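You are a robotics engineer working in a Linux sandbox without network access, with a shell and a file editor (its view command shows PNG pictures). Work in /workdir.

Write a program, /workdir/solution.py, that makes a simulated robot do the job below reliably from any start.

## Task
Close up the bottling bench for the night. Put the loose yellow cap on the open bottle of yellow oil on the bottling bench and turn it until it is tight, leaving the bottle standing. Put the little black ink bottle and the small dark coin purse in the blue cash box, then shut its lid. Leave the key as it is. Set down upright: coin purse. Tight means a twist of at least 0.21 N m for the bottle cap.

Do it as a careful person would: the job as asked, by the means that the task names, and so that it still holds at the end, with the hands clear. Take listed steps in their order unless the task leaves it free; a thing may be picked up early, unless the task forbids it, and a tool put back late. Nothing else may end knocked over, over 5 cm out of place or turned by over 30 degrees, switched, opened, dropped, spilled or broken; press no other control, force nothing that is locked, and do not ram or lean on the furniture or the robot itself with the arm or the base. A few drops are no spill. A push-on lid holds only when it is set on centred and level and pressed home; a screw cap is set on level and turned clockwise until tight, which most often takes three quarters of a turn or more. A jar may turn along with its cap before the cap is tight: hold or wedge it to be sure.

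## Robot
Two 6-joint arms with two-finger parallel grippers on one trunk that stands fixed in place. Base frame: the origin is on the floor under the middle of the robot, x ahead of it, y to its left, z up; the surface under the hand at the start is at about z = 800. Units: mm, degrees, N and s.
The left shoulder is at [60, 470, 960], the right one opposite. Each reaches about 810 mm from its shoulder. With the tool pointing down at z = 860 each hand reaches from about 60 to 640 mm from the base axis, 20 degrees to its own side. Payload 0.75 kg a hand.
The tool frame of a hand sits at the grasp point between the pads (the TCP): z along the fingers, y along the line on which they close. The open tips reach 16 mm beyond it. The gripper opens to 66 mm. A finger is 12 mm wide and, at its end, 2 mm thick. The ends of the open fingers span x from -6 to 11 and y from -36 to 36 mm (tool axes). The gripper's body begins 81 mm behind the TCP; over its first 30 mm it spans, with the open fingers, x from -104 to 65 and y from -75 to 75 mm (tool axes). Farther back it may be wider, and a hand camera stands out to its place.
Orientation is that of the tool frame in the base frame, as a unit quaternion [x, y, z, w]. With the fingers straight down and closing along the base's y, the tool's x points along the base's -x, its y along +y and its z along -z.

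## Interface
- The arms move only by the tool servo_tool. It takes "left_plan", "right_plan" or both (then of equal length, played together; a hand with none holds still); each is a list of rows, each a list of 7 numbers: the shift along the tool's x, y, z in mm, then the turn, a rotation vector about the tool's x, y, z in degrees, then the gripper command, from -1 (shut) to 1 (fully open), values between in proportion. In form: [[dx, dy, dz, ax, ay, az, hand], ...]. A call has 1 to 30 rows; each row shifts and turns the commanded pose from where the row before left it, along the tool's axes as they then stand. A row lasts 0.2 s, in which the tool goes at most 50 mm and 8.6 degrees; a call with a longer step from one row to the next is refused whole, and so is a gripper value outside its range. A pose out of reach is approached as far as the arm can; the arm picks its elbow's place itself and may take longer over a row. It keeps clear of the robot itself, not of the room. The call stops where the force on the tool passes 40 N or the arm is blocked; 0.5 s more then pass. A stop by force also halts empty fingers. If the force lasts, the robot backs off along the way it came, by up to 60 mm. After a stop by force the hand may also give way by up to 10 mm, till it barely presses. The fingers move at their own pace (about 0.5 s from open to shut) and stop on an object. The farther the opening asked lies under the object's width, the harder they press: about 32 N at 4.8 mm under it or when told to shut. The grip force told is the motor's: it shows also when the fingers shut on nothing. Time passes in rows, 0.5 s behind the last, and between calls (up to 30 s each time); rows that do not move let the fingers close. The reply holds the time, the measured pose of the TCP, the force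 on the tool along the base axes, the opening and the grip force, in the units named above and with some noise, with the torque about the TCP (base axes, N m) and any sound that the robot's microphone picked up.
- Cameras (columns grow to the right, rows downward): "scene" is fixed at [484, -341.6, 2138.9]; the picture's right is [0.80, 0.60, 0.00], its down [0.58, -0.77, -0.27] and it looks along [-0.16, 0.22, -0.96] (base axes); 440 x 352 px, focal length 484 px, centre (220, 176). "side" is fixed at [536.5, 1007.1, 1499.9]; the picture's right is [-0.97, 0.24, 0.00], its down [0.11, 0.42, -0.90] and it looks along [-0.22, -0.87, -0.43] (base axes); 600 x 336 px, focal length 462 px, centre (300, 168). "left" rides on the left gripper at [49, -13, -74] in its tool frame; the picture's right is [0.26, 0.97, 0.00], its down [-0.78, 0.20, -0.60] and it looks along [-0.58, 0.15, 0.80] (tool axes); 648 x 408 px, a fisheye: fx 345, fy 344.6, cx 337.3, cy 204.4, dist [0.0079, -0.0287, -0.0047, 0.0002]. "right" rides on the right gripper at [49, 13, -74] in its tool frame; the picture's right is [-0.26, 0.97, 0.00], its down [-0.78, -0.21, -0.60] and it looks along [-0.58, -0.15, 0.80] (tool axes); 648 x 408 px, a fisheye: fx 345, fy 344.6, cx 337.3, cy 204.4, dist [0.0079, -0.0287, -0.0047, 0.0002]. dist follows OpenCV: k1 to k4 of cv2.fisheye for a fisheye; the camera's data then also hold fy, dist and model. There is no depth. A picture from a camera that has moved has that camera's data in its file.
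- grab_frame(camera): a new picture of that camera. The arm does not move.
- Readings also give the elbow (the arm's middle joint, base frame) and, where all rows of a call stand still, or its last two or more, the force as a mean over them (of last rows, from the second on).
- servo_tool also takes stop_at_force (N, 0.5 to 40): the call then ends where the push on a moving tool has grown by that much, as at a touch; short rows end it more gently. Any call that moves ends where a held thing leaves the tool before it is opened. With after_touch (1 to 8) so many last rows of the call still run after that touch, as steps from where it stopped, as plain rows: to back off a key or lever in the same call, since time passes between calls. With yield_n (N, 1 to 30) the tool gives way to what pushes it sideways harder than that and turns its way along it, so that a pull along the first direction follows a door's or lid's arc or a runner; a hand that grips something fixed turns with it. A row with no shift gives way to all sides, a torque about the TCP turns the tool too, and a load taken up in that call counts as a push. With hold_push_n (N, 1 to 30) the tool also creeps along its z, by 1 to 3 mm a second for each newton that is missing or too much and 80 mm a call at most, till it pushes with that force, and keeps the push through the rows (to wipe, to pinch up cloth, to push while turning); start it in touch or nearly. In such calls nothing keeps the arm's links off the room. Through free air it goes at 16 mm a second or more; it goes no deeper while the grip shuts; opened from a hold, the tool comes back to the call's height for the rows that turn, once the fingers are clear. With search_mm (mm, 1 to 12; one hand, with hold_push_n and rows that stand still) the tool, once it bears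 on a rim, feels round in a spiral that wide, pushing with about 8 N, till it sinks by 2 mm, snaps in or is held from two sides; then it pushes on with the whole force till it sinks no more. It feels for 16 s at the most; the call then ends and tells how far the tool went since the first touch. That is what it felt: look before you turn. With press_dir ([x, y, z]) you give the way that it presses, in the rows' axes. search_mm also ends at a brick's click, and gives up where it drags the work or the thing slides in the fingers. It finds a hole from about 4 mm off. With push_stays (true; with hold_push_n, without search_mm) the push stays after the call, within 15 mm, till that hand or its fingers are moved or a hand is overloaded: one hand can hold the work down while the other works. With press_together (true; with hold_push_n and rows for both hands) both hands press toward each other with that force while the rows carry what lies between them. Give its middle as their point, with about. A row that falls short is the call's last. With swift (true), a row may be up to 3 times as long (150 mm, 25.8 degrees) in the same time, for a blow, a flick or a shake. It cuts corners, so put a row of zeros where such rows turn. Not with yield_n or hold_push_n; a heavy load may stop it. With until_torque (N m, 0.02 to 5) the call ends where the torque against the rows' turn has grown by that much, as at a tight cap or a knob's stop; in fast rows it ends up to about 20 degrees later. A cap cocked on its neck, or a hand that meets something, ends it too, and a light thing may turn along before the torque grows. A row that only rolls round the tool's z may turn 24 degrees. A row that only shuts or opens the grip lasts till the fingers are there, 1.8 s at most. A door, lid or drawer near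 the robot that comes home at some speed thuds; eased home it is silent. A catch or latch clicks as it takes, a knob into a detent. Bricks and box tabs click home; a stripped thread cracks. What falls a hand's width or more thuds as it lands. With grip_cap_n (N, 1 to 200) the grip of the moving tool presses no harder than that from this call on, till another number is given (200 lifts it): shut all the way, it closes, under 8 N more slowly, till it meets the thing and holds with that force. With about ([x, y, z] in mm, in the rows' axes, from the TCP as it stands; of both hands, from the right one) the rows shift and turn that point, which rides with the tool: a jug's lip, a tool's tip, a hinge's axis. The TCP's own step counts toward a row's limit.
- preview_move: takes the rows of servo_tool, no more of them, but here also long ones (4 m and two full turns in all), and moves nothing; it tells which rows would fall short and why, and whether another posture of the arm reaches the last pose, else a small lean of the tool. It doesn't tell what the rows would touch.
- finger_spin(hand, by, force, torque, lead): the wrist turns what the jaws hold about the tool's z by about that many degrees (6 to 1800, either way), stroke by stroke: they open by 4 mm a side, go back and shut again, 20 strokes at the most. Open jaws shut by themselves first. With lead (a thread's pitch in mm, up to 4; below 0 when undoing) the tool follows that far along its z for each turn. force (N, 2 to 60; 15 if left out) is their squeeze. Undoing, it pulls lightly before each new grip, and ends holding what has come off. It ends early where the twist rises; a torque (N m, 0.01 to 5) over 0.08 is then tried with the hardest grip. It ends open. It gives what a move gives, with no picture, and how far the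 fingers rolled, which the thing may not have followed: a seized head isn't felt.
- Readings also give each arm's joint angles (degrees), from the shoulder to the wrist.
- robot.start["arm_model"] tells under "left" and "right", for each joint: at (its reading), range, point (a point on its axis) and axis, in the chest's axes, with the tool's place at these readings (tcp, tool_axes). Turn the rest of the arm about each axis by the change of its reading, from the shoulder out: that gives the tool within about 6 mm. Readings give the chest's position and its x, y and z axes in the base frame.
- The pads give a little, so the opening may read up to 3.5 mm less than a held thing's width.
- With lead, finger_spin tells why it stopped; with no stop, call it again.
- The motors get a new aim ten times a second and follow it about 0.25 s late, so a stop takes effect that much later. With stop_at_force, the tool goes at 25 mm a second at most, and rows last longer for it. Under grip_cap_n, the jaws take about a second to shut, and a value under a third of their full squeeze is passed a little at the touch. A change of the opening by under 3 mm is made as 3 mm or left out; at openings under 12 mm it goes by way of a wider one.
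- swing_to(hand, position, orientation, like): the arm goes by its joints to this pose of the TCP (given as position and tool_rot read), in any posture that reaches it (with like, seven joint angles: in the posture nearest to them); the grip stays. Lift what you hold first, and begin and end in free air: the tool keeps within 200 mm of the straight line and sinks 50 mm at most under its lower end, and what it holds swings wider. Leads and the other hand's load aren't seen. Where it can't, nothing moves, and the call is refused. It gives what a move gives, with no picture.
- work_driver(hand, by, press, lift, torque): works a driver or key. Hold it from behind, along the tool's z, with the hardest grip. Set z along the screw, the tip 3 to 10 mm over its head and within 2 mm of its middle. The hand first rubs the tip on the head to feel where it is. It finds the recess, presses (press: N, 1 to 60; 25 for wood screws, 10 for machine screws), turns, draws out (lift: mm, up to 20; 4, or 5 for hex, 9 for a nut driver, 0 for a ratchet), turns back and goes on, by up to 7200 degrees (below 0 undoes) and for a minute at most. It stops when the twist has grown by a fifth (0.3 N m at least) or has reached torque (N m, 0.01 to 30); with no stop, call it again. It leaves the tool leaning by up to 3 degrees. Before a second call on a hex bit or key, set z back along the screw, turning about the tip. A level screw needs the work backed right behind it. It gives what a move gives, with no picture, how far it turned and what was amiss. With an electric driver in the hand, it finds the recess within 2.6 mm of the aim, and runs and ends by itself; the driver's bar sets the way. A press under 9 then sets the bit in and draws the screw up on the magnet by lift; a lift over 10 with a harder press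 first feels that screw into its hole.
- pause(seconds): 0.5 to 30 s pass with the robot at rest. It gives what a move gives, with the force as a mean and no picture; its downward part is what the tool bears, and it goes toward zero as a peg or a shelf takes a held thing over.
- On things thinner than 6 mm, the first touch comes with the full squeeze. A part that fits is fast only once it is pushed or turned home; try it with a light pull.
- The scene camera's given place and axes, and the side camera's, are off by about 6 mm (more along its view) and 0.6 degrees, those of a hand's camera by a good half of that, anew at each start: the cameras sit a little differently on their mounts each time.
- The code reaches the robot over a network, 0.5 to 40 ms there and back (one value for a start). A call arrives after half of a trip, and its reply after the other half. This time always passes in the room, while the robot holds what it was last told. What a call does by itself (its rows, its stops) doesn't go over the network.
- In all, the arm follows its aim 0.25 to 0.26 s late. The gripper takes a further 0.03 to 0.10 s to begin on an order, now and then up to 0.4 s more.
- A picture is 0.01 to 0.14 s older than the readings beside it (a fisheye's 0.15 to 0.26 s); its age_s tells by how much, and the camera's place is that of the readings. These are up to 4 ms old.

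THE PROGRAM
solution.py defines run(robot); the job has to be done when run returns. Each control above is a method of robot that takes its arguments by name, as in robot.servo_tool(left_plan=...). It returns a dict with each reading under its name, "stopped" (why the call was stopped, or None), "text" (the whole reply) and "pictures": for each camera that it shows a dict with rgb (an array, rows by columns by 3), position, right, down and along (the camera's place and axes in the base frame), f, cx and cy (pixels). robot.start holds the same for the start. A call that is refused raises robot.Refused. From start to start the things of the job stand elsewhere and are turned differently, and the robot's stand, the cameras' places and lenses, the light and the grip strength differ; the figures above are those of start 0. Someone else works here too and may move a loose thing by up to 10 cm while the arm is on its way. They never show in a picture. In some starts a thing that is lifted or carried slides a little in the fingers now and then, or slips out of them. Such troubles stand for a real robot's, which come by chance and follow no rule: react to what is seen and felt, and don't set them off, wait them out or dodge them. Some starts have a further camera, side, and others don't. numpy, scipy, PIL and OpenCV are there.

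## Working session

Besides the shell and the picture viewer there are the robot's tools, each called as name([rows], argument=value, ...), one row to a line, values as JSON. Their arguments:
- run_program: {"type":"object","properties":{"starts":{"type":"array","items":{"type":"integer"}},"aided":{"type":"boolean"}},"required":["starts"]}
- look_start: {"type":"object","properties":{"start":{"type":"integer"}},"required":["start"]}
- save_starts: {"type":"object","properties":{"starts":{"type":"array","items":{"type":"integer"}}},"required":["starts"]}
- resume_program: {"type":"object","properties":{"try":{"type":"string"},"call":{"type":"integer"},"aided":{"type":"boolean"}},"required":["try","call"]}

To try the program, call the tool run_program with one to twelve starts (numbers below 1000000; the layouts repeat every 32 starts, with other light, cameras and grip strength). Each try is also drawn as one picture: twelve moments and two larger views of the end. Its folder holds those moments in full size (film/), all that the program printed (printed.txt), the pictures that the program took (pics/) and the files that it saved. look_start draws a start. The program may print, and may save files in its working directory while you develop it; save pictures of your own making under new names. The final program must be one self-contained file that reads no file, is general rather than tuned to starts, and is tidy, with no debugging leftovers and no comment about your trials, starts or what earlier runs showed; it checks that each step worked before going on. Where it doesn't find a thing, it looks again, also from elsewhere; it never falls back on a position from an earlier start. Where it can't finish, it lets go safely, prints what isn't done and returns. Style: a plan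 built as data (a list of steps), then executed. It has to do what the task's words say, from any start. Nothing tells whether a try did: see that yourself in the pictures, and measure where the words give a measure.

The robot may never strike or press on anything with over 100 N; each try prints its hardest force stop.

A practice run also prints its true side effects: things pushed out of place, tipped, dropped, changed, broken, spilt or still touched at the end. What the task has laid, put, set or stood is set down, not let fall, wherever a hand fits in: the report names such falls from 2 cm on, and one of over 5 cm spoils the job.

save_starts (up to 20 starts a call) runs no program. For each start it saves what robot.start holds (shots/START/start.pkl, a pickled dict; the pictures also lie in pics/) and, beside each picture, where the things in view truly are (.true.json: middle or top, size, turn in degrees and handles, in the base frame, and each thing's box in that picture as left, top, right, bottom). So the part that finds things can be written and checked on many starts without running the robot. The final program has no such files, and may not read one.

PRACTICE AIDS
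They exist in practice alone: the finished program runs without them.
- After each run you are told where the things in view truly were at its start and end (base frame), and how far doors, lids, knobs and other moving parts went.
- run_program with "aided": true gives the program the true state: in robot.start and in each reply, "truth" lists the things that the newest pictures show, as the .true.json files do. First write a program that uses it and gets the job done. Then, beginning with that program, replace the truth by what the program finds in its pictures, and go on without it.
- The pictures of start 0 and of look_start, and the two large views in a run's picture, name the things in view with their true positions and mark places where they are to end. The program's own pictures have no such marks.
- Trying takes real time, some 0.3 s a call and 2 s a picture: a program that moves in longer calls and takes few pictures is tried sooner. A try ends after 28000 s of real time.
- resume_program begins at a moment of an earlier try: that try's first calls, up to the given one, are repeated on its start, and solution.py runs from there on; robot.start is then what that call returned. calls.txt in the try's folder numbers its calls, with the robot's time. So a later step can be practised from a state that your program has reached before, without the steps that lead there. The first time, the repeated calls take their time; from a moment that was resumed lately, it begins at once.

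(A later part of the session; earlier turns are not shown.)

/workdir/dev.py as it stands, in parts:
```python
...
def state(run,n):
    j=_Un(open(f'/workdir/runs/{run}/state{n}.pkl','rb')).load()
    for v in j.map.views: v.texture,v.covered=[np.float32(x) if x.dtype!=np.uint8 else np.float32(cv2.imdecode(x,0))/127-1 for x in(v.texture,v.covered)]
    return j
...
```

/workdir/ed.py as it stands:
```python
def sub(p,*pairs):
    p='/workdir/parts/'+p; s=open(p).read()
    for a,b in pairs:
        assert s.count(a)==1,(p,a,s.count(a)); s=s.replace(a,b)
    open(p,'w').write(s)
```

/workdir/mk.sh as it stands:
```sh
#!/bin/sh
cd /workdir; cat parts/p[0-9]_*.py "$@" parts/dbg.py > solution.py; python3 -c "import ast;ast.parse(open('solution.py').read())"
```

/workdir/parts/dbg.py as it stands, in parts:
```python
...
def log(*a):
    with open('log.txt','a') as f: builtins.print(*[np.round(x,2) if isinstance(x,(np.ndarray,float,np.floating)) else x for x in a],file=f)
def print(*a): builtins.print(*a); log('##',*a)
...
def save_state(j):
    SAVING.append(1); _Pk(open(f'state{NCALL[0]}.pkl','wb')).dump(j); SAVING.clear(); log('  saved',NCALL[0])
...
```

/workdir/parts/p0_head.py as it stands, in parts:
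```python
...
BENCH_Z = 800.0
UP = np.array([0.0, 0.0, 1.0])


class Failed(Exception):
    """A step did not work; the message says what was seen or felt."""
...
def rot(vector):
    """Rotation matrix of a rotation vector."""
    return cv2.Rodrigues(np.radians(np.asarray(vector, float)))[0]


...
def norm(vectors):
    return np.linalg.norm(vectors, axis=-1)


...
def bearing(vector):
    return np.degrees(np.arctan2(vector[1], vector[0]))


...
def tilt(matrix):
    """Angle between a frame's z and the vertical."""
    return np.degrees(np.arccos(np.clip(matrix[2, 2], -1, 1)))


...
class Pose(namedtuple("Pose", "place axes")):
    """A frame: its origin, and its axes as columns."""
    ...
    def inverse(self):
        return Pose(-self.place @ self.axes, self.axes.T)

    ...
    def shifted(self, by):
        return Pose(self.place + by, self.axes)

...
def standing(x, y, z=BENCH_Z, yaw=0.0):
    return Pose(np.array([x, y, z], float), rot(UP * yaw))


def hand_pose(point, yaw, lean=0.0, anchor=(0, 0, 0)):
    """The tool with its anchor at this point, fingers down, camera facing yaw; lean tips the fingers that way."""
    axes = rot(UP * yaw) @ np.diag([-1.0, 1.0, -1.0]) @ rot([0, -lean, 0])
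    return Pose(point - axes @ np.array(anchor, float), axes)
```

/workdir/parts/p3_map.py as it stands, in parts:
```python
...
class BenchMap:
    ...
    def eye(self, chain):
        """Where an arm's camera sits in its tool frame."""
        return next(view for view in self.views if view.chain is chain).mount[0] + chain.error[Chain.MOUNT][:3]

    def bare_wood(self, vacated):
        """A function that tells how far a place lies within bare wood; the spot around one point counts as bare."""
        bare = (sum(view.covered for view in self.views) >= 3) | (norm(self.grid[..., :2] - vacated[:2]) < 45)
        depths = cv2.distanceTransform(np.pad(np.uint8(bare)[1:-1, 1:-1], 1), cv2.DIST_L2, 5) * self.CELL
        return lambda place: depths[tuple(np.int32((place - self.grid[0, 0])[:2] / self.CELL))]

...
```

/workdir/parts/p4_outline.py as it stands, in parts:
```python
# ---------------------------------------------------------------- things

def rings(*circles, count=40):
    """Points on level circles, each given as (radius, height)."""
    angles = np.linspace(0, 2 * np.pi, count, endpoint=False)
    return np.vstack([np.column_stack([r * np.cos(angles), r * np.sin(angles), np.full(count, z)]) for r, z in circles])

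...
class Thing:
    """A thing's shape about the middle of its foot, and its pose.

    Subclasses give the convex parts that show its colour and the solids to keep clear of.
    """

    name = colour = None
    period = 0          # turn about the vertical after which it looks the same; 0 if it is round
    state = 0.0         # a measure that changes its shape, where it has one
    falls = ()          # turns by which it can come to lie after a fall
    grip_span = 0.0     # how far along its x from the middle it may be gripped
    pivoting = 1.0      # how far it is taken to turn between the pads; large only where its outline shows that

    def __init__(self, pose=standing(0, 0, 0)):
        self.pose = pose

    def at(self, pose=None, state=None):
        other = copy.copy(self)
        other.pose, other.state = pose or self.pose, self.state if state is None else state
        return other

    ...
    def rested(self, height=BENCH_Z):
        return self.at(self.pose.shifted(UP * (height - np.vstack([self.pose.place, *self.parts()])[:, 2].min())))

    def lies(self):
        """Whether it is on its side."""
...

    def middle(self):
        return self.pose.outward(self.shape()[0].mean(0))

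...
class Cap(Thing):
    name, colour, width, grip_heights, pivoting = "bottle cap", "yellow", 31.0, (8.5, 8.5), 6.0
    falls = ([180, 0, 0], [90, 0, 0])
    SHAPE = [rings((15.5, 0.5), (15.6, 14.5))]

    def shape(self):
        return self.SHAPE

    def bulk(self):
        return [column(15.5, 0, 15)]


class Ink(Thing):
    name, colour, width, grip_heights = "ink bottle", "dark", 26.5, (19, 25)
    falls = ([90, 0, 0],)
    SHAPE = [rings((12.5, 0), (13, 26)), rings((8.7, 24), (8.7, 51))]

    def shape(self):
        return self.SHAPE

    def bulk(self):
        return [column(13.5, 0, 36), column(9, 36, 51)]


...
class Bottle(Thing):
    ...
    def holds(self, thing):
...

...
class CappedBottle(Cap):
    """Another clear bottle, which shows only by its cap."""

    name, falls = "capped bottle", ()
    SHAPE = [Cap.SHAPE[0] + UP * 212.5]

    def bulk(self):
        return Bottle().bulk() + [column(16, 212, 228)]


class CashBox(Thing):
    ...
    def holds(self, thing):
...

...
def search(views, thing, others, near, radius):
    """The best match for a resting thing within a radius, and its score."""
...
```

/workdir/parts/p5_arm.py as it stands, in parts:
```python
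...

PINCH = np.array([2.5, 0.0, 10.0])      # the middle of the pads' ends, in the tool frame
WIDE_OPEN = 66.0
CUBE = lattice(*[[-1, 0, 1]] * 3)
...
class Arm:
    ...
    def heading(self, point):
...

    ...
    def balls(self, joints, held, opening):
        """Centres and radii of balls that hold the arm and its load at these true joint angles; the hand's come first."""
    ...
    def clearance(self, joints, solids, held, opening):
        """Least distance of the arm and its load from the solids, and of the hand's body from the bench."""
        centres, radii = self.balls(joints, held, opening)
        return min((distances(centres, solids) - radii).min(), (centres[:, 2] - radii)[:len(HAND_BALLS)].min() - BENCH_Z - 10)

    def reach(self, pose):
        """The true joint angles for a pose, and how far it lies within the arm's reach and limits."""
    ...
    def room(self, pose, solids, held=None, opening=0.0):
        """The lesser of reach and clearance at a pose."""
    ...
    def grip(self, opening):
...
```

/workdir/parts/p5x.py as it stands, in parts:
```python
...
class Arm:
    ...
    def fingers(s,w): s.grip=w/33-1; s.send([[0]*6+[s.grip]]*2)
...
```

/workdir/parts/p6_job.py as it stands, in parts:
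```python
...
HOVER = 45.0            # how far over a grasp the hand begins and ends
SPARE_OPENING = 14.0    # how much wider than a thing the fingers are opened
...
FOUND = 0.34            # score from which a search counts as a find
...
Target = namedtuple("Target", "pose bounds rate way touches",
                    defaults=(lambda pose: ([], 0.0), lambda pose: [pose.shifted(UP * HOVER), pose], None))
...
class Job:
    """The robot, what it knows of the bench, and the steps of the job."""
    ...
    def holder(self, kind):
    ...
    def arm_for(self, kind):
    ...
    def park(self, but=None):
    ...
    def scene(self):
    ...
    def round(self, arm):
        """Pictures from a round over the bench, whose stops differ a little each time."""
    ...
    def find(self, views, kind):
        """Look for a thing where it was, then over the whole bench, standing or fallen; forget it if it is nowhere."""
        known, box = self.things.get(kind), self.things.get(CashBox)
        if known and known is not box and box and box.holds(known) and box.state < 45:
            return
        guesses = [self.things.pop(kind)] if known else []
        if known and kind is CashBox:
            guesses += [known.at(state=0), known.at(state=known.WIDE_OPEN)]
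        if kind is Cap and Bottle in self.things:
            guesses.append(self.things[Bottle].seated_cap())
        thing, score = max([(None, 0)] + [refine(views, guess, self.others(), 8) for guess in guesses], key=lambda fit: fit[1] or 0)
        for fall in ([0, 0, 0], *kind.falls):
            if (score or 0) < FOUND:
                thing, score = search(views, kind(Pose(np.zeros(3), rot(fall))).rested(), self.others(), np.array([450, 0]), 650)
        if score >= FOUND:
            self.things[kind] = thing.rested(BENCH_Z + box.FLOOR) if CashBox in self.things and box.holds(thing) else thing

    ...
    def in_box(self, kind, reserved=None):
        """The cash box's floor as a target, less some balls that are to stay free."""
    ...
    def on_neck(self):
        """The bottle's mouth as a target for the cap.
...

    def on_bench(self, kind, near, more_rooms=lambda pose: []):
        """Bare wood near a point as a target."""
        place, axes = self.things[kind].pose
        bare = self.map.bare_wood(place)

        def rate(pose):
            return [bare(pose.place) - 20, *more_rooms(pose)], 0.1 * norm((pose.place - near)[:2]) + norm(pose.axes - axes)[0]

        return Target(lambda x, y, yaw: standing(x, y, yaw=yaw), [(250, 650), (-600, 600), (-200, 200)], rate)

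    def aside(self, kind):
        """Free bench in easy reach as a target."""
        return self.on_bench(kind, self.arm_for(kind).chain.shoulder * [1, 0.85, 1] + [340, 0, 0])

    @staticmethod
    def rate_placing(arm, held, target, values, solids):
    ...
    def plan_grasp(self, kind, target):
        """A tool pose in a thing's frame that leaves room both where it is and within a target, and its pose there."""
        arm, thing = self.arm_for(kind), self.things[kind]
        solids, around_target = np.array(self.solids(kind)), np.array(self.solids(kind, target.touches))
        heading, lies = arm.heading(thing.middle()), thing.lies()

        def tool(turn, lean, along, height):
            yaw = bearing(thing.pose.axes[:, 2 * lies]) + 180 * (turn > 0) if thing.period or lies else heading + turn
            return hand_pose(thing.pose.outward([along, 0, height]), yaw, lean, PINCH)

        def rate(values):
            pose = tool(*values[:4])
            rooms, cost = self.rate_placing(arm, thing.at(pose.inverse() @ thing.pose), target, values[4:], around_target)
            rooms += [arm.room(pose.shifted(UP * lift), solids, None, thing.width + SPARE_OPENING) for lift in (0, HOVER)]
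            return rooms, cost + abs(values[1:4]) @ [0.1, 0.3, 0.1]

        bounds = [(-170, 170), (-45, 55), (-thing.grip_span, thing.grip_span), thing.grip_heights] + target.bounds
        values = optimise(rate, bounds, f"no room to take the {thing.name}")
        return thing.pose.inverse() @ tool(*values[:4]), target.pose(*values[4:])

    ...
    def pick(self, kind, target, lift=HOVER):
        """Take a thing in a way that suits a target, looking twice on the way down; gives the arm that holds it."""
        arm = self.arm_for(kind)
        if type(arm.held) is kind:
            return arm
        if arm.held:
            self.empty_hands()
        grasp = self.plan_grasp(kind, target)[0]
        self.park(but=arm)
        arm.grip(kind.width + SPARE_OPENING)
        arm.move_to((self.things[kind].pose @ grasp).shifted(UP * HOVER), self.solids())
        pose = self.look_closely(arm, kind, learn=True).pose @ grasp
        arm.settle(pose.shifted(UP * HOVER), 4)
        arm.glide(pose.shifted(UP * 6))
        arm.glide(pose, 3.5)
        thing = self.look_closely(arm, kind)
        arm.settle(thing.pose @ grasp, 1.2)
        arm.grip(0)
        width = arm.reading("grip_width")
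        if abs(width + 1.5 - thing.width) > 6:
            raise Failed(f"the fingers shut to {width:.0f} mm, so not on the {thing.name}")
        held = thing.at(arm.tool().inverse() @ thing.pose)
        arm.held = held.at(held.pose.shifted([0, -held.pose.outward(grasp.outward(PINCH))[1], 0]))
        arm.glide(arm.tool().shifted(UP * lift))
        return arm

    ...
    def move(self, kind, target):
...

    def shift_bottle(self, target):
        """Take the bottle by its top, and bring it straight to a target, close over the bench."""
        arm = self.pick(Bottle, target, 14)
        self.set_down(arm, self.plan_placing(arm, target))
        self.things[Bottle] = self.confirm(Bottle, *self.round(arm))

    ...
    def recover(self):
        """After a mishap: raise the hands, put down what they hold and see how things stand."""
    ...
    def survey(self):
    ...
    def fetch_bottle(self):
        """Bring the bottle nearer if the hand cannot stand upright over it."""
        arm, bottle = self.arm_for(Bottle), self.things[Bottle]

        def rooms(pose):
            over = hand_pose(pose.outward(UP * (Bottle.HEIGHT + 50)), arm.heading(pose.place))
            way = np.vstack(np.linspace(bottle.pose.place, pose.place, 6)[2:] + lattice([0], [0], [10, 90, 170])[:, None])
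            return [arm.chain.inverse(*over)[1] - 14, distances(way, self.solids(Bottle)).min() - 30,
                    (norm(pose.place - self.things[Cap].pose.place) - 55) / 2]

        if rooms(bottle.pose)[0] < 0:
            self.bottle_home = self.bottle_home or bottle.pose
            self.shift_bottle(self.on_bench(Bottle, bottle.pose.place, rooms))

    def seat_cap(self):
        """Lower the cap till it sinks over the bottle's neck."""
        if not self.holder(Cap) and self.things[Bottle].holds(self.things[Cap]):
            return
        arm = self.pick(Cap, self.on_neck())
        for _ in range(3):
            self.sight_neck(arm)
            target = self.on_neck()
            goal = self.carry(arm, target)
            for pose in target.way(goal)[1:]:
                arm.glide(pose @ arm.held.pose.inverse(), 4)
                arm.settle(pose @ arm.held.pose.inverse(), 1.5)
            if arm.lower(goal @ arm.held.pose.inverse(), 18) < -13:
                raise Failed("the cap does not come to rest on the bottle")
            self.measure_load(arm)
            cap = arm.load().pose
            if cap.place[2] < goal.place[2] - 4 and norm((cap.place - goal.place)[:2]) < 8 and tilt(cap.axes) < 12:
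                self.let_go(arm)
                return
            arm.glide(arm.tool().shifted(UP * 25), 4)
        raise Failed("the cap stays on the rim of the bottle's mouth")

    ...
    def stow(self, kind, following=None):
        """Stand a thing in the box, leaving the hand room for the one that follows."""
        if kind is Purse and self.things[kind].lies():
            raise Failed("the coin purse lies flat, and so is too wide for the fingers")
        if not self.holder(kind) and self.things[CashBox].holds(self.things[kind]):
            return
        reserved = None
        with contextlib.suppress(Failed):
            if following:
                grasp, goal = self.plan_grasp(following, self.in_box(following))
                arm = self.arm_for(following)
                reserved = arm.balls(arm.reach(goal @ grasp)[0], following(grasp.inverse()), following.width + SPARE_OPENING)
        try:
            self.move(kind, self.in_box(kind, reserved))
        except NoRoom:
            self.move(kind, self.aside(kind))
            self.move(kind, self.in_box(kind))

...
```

View /workdir/v/a.png

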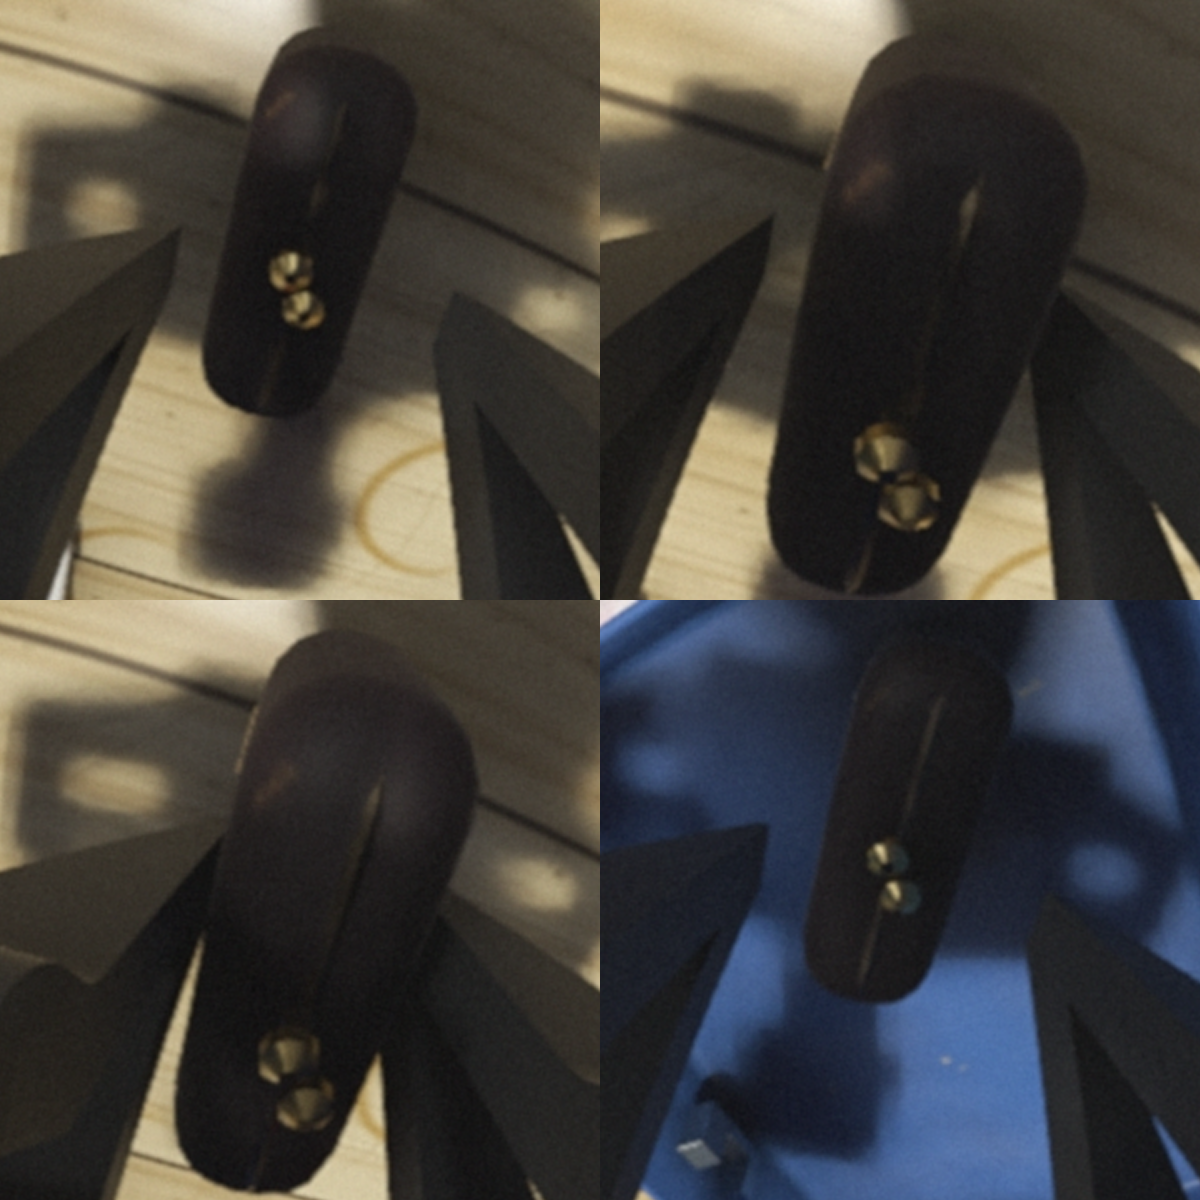

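```bash
cd /workdir; cp -r parts old/parts_040; cat > e1.py <<'E'
from ed import sub
sub('p4_outline.py',
('''# ---------------------------------------------------------------- things

def rings''','''# ---------------------------------------------------------------- things

UPRIGHT, TOPPLED = np.eye(3), rot([-90, 0, 0]) @ rot([0, 0, 90])


def rings'''),
('''    falls = ()          # turns by which it can come to lie after a fall
''','''    rests = (UPRIGHT,)  # the ways in which it can rest; each comes from the one before by a fall to the left
'''),
('''    def middle(self):
''','''    def gripped(self, heading, turn, lean, along, height):
        """A copy posed in the frame of a tool that takes it, with the width that it has between those fingers.

        A lying thing can also be taken by its foot and top, beside any clasp; one on its broad side has to be.
        """
        yaw, width = heading + turn, type(self).width
        if self.period or tilt(self.pose.axes) > 45:
            yaw = bearing(self.pose.axes[:, 2 * self.lies()]) + 180 * (turn > 0)
        if self.lies() and (abs(turn) > 85 or self.pose.axes[2, 1] > 0.7):
            width = np.vstack(self.shape())[:, 2].max()
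            yaw, along, height = yaw + 90, np.sign(along) * self.grip_span, width / 2
        point = self.pose.outward([along, 0, height])
        held = self.at(hand_pose(point + UP * max(BENCH_Z + 8.5 - point[2], 0), yaw, lean, PINCH).inverse() @ self.pose)
        held.width = width
        return held

    def middle(self):
'''),
('''    falls = ([180, 0, 0], [90, 0, 0])
''','''    rests = (UPRIGHT, TOPPLED, rot([-90, 0, 0]) @ TOPPLED)
'''),
('''    falls = ([90, 0, 0],)
    SHAPE = [rings((12.5''','''    rests = (UPRIGHT, TOPPLED)
    SHAPE = [rings((12.5'''),
('''    falls = ([90, 0, 0],)
    SHAPE = [rounded''','''    rests = (UPRIGHT, TOPPLED, TOPPLED @ TOPPLED)
    SHAPE = [rounded'''),
('name, falls = "capped bottle", ()','name, rests = "capped bottle", (UPRIGHT,)'),
)
sub('p0_head.py',('''UP = np.array([0.0, 0.0, 1.0])
''','''UP = np.array([0.0, 0.0, 1.0])
PINCH = np.array([2.5, 0.0, 10.0])      # the middle of the pads' ends, in the tool frame
'''))
sub('p5_arm.py',('''PINCH = np.array([2.5, 0.0, 10.0])      # the middle of the pads' ends, in the tool frame
''',''),('.min() - BENCH_Z - 10)','.min() - BENCH_Z - 4)'))
sub('p6_job.py',
('''        for fall in ([0, 0, 0], *kind.falls):
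            if (score or 0) < FOUND:
                thing, score = search(views, kind(Pose(np.zeros(3), rot(fall))).rested()''','''        for rest in kind.rests:
            if (score or 0) < FOUND:
                thing, score = search(views, kind(Pose(np.zeros(3), rest)).rested()'''),
('''    def on_bench(self, kind, near, more_rooms=lambda pose: []):
        """Bare wood near a point as a target."""
        place, axes = self.things[kind].pose
        bare = self.map.bare_wood(place)

        def rate(pose):
            return [bare(pose.place) - 20, *more_rooms(pose)], 0.1 * norm((pose.place - near)[:2]) + norm(pose.axes - axes)[0]

        return Target(lambda x, y, yaw: standing(x, y, yaw=yaw), [(250, 650), (-600, 600), (-200, 200)], rate)

    def aside(self, kind):
        """Free bench in easy reach as a target."""
        return self.on_bench(kind, self.arm_for(kind).chain.shoulder * [1, 0.85, 1] + [340, 0, 0])
''','''    def on_bench(self, kind, near, more_rooms=lambda pose: []):
        """Bare wood as a target, close to a pose."""
        bare, (place, axes) = self.map.bare_wood(self.things[kind].middle()), kind(near).rested().pose

        def rate(pose):
            return [bare(pose.place) - 20, *more_rooms(pose)], 0.1 * norm(pose.place - place) + norm(pose.axes - axes)[0]

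        return Target(lambda x, y, yaw: Pose(np.array([x, y, place[2]]), rot(UP * yaw) @ axes),
                      [(250, 650), (-600, 600), (-200, 200)], rate)

    def aside(self, kind, axes=None):
        """Free bench in easy reach as a target, for a thing turned as given or as it last rested."""
        place = self.arm_for(kind).chain.shoulder * [1, 0.85, 1] + [340, 0, 0]
        return self.on_bench(kind, Pose(place, self.things[kind].pose.axes if axes is None else axes))
'''),
('''        """A tool pose in a thing's frame that leaves room both where it is and within a target, and its pose there."""
''','''        """A thing as it is held by a grasp that leaves room both where it is and within a target, and its pose there."""
'''),
('''        heading, lies = arm.heading(thing.middle()), thing.lies()

        def tool(turn, lean, along, height):
            yaw = bearing(thing.pose.axes[:, 2 * lies]) + 180 * (turn > 0) if thing.period or lies else heading + turn
            return hand_pose(thing.pose.outward([along, 0, height]), yaw, lean, PINCH)

        def rate(values):
            pose = tool(*values[:4])
            rooms, cost = self.rate_placing(arm, thing.at(pose.inverse() @ thing.pose), target, values[4:], around_target)
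            rooms += [arm.room(pose.shifted(UP * lift), solids, None, thing.width + SPARE_OPENING) for lift in (0, HOVER)]
''','''        heading = arm.heading(thing.middle())

        def rate(values):
            held = thing.gripped(heading, *values[:4])
            pose = thing.pose @ held.pose.inverse()
            rooms, cost = self.rate_placing(arm, held, target, values[4:], around_target)
            rooms += [arm.room(pose.shifted(UP * lift), solids, None, held.width + SPARE_OPENING) for lift in (0, HOVER)]
'''),
('''        return thing.pose.inverse() @ tool(*values[:4]), target.pose(*values[4:])''','''        return thing.gripped(heading, *values[:4]), target.pose(*values[4:])'''),
('''        grasp = self.plan_grasp(kind, target)[0]
        self.park(but=arm)
        arm.grip(kind.width + SPARE_OPENING)
''','''        held = self.plan_grasp(kind, target)[0]
        grasp = held.pose.inverse()
        self.park(but=arm)
        arm.grip(held.width + SPARE_OPENING)
'''),
('''        if abs(width + 1.5 - thing.width) > 6:''','''        if abs(width + 1.5 - held.width) > 6:'''),
('''        held = thing.at(arm.tool().inverse() @ thing.pose)''','''        held = held.at(arm.tool().inverse() @ thing.pose)'''),
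('''    def shift_bottle(self, target):''','''    def stand_up(self, kind):
        """If a thing has fallen, lay it aside, where the hand has room to lean, and undo its falls one by one."""
        falls = np.argmax([rest[2] @ self.things[kind].pose.axes[2] for rest in kind.rests])
        outward = rot(UP * 180 * (self.arm_for(kind).side == "right"))
        for rest in kind.rests[falls::-1] if falls else ():
            self.move(kind, self.aside(kind, outward @ rest))

    def shift_bottle(self, target):'''),
('self.on_bench(Bottle, bottle.pose.place, rooms)','self.on_bench(Bottle, bottle.pose, rooms)'),
('''            return
        arm = self.pick(Cap, self.on_neck())''','''            return
        self.stand_up(Cap)
        arm = self.pick(Cap, self.on_neck())'''),
('''        if kind is Purse and self.things[kind].lies():
            raise Failed("the coin purse lies flat, and so is too wide for the fingers")
        if not self.holder(kind) and self.things[CashBox].holds(self.things[kind]):
            return
''','''        thing = self.things[kind]
        if not self.holder(kind) and self.things[CashBox].holds(thing) and not (kind is Purse and thing.lies()):
            return
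        self.stand_up(kind)
'''),
('''                grasp, goal = self.plan_grasp(following, self.in_box(following))
                arm = self.arm_for(following)
                reserved = arm.balls(arm.reach(goal @ grasp)[0], following(grasp.inverse()), following.width + SPARE_OPENING)
''','''                held, goal = self.plan_grasp(following, self.in_box(following))
                arm = self.arm_for(following)
                reserved = arm.balls(arm.reach(goal @ held.pose.inverse())[0], held, held.width + SPARE_OPENING)
'''),
)
E
python3 e1.py; cat > t42.py <<'E'
from dev import *
_o=optimise
def optimise(rate,b,f):
    t=time.process_time()
    try: r=_o(rate,b,f)
    except NoRoom: print('  noroom'); raise
    print('  ',r,np.round(rate(r)[0]),round(time.process_time()-t)); return r
def fake(j,kind,target):
    held,goal=j.plan_grasp(kind,target); j.things[kind]=j.things[kind].at(goal); print(kind.name,held.width,goal.place,goal.axes[2])
Job.move=fake
j=state('040_start147',336); t=j.things[Ink]; print(t.pose.axes)
j.things[Ink]=t.at(Pose(t.pose.place,t.pose.axes@rot([0,0,-90]))); print(j.things[Ink].pose.axes[2],TOPPLED[2])
j.stand_up(Ink)
j=state('040_start147',39)
for K in (Cap,Purse):
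    t=j.things[K]; j.things[K]=t.at(Pose(t.pose.place,rot([0,0,40])@K.rests[2])).rested(); j.stand_up(K)
E
python3 t42.py
```

```text
[[ 0.93 -0.    0.36]
 [ 0.36  0.   -0.93]
 [ 0.    1.    0.  ]]
[-1.  0.  0.] [-1. -0.  0.]
ink bottle 26.5 [399.71 399.59 813.  ] [-1. -0.  0.]
ink bottle 26.5 [399.38 398.51 800.  ] [0. 0. 1.]
bottle cap 31.0 [ 399.86 -399.49  814.5 ] [-0. -0. -1.]
bottle cap 31.0 [ 399.84 -399.62  815.6 ] [-1. -0.  0.]
bottle cap 31.0 [ 399.56 -399.6   800.  ] [0. 0. 1.]
coin purse 56.5 [400.13 400.08 812.5 ] [-0.  1. -0.]
coin purse 56.5 [400.48 400.98 834.4 ] [-1. -0.  0.]
coin purse 26.0 [399.91 398.73 800.  ] [0. 0. 1.]
```

```bash
cd /workdir; cat > parts/exp11.py <<'E'


def run(robot):
    j=Job(robot); j.survey(); save_state(j)
    for kind in (Cap,Purse,Ink):
        try:
            home=j.things[kind].pose
            out=rot(UP*180*(j.arm_for(kind).side=="right"))
            for k,rest in enumerate(kind.rests):
                log('LAY',kind.name,k)
                j.move(kind,j.aside(kind,out@rot(UP*(90 if k==0 else 0))@rest))
                if k:
                    n=len(PICS); j.scene(); j.round(j.arm_for(kind)); log('ROUND',kind.name,k,n,len(PICS)); save_state(j)
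            log('STAND',kind.name)
            j.stand_up(kind)
            log('HOME',kind.name)
            j.move(kind,j.on_bench(kind,home))
            print('ok',kind.name)
        except Failed as e:
            print('failed',kind.name,e)
            with contextlib.suppress(Failed): j.recover()
E
./mk.sh parts/exp11.py
```

```text
(no output)
```

run_program(starts=[2,12,30], aided=true)

```text
start 2: the program ran to its end; ended at 1607 s after 1008 calls; force stops 0; side effects: ink bottle tipped; purse tipped; picture: runs/041_start2/film.png
truly, at the start (base frame, mm): oil bottle middle [287.0, -323.0, 912.0], turned -159.0 degrees; coin purse middle [400.0, 275.0, 832.0], turned -99.0 degrees; cash box top [371.0, -20.0, 804.0], turned -80.0 degrees; ink bottle middle [450.0, 180.0, 824.0], turned -90.0 degrees; cash box lid middle [456.0, -5.0, 945.0], turned to 76.0 degrees (shut 0.0, open 105.0); cash box key middle [285.0, -40.0, 830.0], turned to 90.0 degrees (shut 0.0, open 90.0); lid middle [450.0, 180.0, 845.0], turned -90.0 degrees; cash box middle [371.0, -20.0, 829.0], turned -80.0 degrees; bottle cap middle [370.0, -350.0, 807.0], turned -90.0 degrees; kitchen scale tare button middle [551.0, 112.0, 819.0], slid to -0.0 (shut 0.0, open 2.0); clear key middle [542.0, 16.0, 817.0], slid to -0.0 (shut 0.0, open 2.0); 0 key middle [541.0, -8.0, 817.0], slid to -0.0 (shut 0.0, open 2.0); equals key middle [541.0, -32.0, 817.0], slid to -0.0 (shut 0.0, open 2.0); plus key middle [541.0, -56.0, 817.0], slid to -0.0 (shut 0.0, open 2.0); 1 key middle [565.0, 16.0, 817.0], slid to -0.0 (shut 0.0, open 2.0); 2 key middle [565.0, -8.0, 817.0], slid to -0.0 (shut 0.0, open 2.0)
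truly, at the end (base frame, mm): oil bottle middle [281.0, -325.0, 912.0], turned -167.0 degrees; coin purse middle [407.0, 435.0, 835.0], turned 89.0 degrees; cash box top [371.0, -20.0, 804.0], turned -80.0 degrees; ink bottle middle [505.0, 232.0, 813.0], turned 152.0 degrees; cash box lid middle [456.0, -5.0, 945.0], turned to 76.0 degrees (shut 0.0, open 105.0); bottle cap middle [590.0, 370.0, 1020.0], turned 30.0 degrees; bottle cap middle [401.0, -390.0, 807.0], turned -74.0 degrees; empty bottle middle [590.0, 370.0, 912.0], turned 30.0 degrees
truly, parts that move: cash box lid turns from 0 (shut) to 105 (open) degrees: 76 at the start, 76 to 76 on the way, 76 at the end; cash box key turns from 0 (shut) to 90 (open) degrees: 90 at the start, 90 to 90 on the way, 90 at the end; kitchen scale tare button slides from 0 (shut) to 2 (open) mm: -0 at the start, -0 to -0 on the way, -0 at the end; clear key slides from 0 (shut) to 2 (open) mm: -0 at the start, -0 to -0 on the way, -0 at the end; 0 key slides from 0 (shut) to 2 (open) mm: -0 at the start, -0 to -0 on the way, -0 at the end; equals key slides from 0 (shut) to 2 (open) mm: -0 at the start, -0 to -0 on the way, -0 at the end; plus key slides from 0 (shut) to 2 (open) mm: -0 at the start, -0 to -0 on the way, -0 at the end; 1 key slides from 0 (shut) to 2 (open) mm: -0 at the start, -0 to -0 on the way, -0 at the end
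ok bottle cap
failed coin purse no room to take the coin purse
failed ink bottle stopped in row 8 (left hand): the held thing left the tool; the commanded pose is now the measured one

start 12: the program ran to its end; ended at 1206 s after 745 calls; force stops 0; side effects: purse tipped; picture: runs/041_start12/film.png
truly, at the start (base frame, mm): oil bottle middle [457.0, -222.0, 912.0], turned 32.0 degrees; coin purse middle [381.0, 195.0, 832.0], turned 63.0 degrees; cash box top [421.0, -17.0, 804.0], turned 85.0 degrees; ink bottle middle [500.0, 180.0, 824.0], turned -90.0 degrees; cash box lid middle [335.0, -9.0, 945.0], turned to 76.0 degrees (shut 0.0, open 105.0); cash box middle [420.0, -17.0, 829.0], turned 85.0 degrees; lid middle [500.0, 180.0, 845.0], turned -90.0 degrees; bottle cap middle [420.0, -350.0, 807.0], turned -90.0 degrees; cash box key middle [510.0, -21.0, 830.0], turned to 90.0 degrees (shut 0.0, open 90.0); plus key middle [591.0, -56.0, 817.0], slid to -0.0 (shut 0.0, open 2.0); clear key middle [592.0, 16.0, 817.0], slid to -0.0 (shut 0.0, open 2.0); 0 key middle [591.0, -8.0, 817.0], slid to -0.0 (shut 0.0, open 2.0); kitchen scale tare button middle [601.0, 112.0, 819.0], slid to -0.0 (shut 0.0, open 2.0); equals key middle [591.0, -32.0, 817.0], slid to -0.0 (shut 0.0, open 2.0)
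truly, at the end (base frame, mm): oil bottle middle [457.0, -222.0, 912.0], turned 32.0 degrees; coin purse middle [409.0, 430.0, 835.0], turned -93.0 degrees; cash box top [421.0, -17.0, 804.0], turned 85.0 degrees; ink bottle middle [467.0, 224.0, 824.0], turned -72.0 degrees; cash box lid middle [335.0, -9.0, 945.0], turned to 76.0 degrees (shut 0.0, open 105.0); lid middle [467.0, 224.0, 845.0], turned -72.0 degrees; kitchen scale tare button middle [601.0, 112.0, 819.0], slid to -0.0 (shut 0.0, open 2.0); empty bottle middle [640.0, 370.0, 912.0], turned 30.0 degrees; kitchen scale middle [685.0, 170.0, 809.0], turned -88.0 degrees; clear key middle [592.0, 16.0, 817.0], slid to -0.0 (shut 0.0, open 2.0); cash box key middle [510.0, -21.0, 830.0], turned to 90.0 degrees (shut 0.0, open 90.0); cash box middle [420.0, -17.0, 829.0], turned 85.0 degrees; 1 key middle [615.0, 16.0, 817.0], slid to -0.0 (shut 0.0, open 2.0); bottle cap middle [640.0, 370.0, 1020.0], turned 30.0 degrees; 0 key middle [591.0, -8.0, 817.0], slid to -0.0 (shut 0.0, open 2.0); 4 key middle [639.0, 16.0, 817.0], slid to -0.0 (shut 0.0, open 2.0)
truly, parts that move: cash box lid turns from 0 (shut) to 105 (open) degrees: 76 at the start, 76 to 76 on the way, 76 at the end; cash box key turns from 0 (shut) to 90 (open) degrees: 90 at the start, 90 to 90 on the way, 90 at the end; plus key slides from 0 (shut) to 2 (open) mm: -0 at the start, -0 to -0 on the way, -0 at the end; clear key slides from 0 (shut) to 2 (open) mm: -0 at the start, -0 to -0 on the way, -0 at the end; 0 key slides from 0 (shut) to 2 (open) mm: -0 at the start, -0 to -0 on the way, -0 at the end; kitchen scale tare button slides from 0 (shut) to 2 (open) mm: -0 at the start, -0 to -0 on the way, -0 at the end; equals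 key slides from 0 (shut) to 2 (open) mm: -0 at the start, -0 to -0 on the way, -0 at the end; ink pad lid turns from 0 (shut) to 150 (open) degrees: -0 at the start, -0 to -0 on the way, -0 at the end
failed bottle cap the bottle cap is not seen where it should be
failed coin purse no room to take the coin purse
ok ink bottle

start 30: the program ran to its end; ended at 1130 s after 713 calls; force stops 0; side effects: purse tipped; picture: runs/041_start30/film.png
truly, at the start (base frame, mm): oil bottle middle [411.0, -251.0, 912.0], turned 9.0 degrees; coin purse middle [299.0, 93.0, 832.0], turned 175.0 degrees; cash box top [369.0, -91.0, 804.0], turned -12.0 degrees; ink bottle middle [450.0, 180.0, 824.0], turned -90.0 degrees; cash box lid middle [386.0, -6.0, 945.0], turned to 76.0 degrees (shut 0.0, open 105.0); bottle cap middle [590.0, 370.0, 1020.0], turned 30.0 degrees; cash box key middle [355.0, -179.0, 830.0], turned to 90.0 degrees (shut 0.0, open 90.0); bottle cap middle [370.0, -350.0, 807.0], turned -90.0 degrees; cash box middle [369.0, -91.0, 829.0], turned -12.0 degrees; empty bottle middle [590.0, 370.0, 912.0], turned 30.0 degrees; measuring jug middle [600.0, 580.0, 872.0], turned -70.0 degrees
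truly, at the end (base frame, mm): oil bottle middle [411.0, -251.0, 912.0], turned 9.0 degrees; coin purse middle [402.0, 430.0, 835.0], turned 88.0 degrees; cash box top [369.0, -91.0, 804.0], turned -12.0 degrees; ink bottle middle [399.0, 177.0, 824.0], turned -105.0 degrees; cash box lid middle [386.0, -6.0, 945.0], turned to 76.0 degrees (shut 0.0, open 105.0); lid middle [399.0, 177.0, 845.0], turned -105.0 degrees; kitchen scale tare button middle [551.0, 112.0, 819.0], slid to -0.0 (shut 0.0, open 2.0); clear key middle [542.0, 16.0, 817.0], slid to -0.0 (shut 0.0, open 2.0); 1 key middle [565.0, 16.0, 817.0], slid to -0.0 (shut 0.0, open 2.0); 0 key middle [541.0, -8.0, 817.0], slid to -0.0 (shut 0.0, open 2.0); kitchen scale middle [635.0, 170.0, 809.0], turned -88.0 degrees; 2 key middle [565.0, -8.0, 817.0], slid to -0.0 (shut 0.0, open 2.0); 4 key middle [589.0, 16.0, 817.0], slid to -0.0 (shut 0.0, open 2.0); equals key middle [541.0, -32.0, 817.0], slid to -0.0 (shut 0.0, open 2.0); empty bottle middle [590.0, 370.0, 912.0], turned 30.0 degrees; 5 key middle [588.0, -8.0, 817.0], slid to -0.0 (shut 0.0, open 2.0)
truly, parts that move: cash box lid turns from 0 (shut) to 105 (open) degrees: 76 at the start, 76 to 76 on the way, 76 at the end; cash box key turns from 0 (shut) to 90 (open) degrees: 90 at the start, 90 to 90 on the way, 90 at the end; plus key slides from 0 (shut) to 2 (open) mm: -0 at the start, -0 to -0 on the way, -0 at the end; minus key slides from 0 (shut) to 2 (open) mm: -0 at the start, -0 to -0 on the way, -0 at the end; equals key slides from 0 (shut) to 2 (open) mm: -0 at the start, -0 to -0 on the way, -0 at the end; ink pad lid turns from 0 (shut) to 150 (open) degrees: -0 at the start, -0 to -0 on the way, -0 at the end; times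 key slides from 0 (shut) to 2 (open) mm: -0 at the start, -0 to -0 on the way, -0 at the end; 0 key slides from 0 (shut) to 2 (open) mm: -0 at the start, -0 to -0 on the way, -0 at the end
failed bottle cap no room to put the bottle cap down
failed coin purse no room to take the coin purse
ok ink bottle
```

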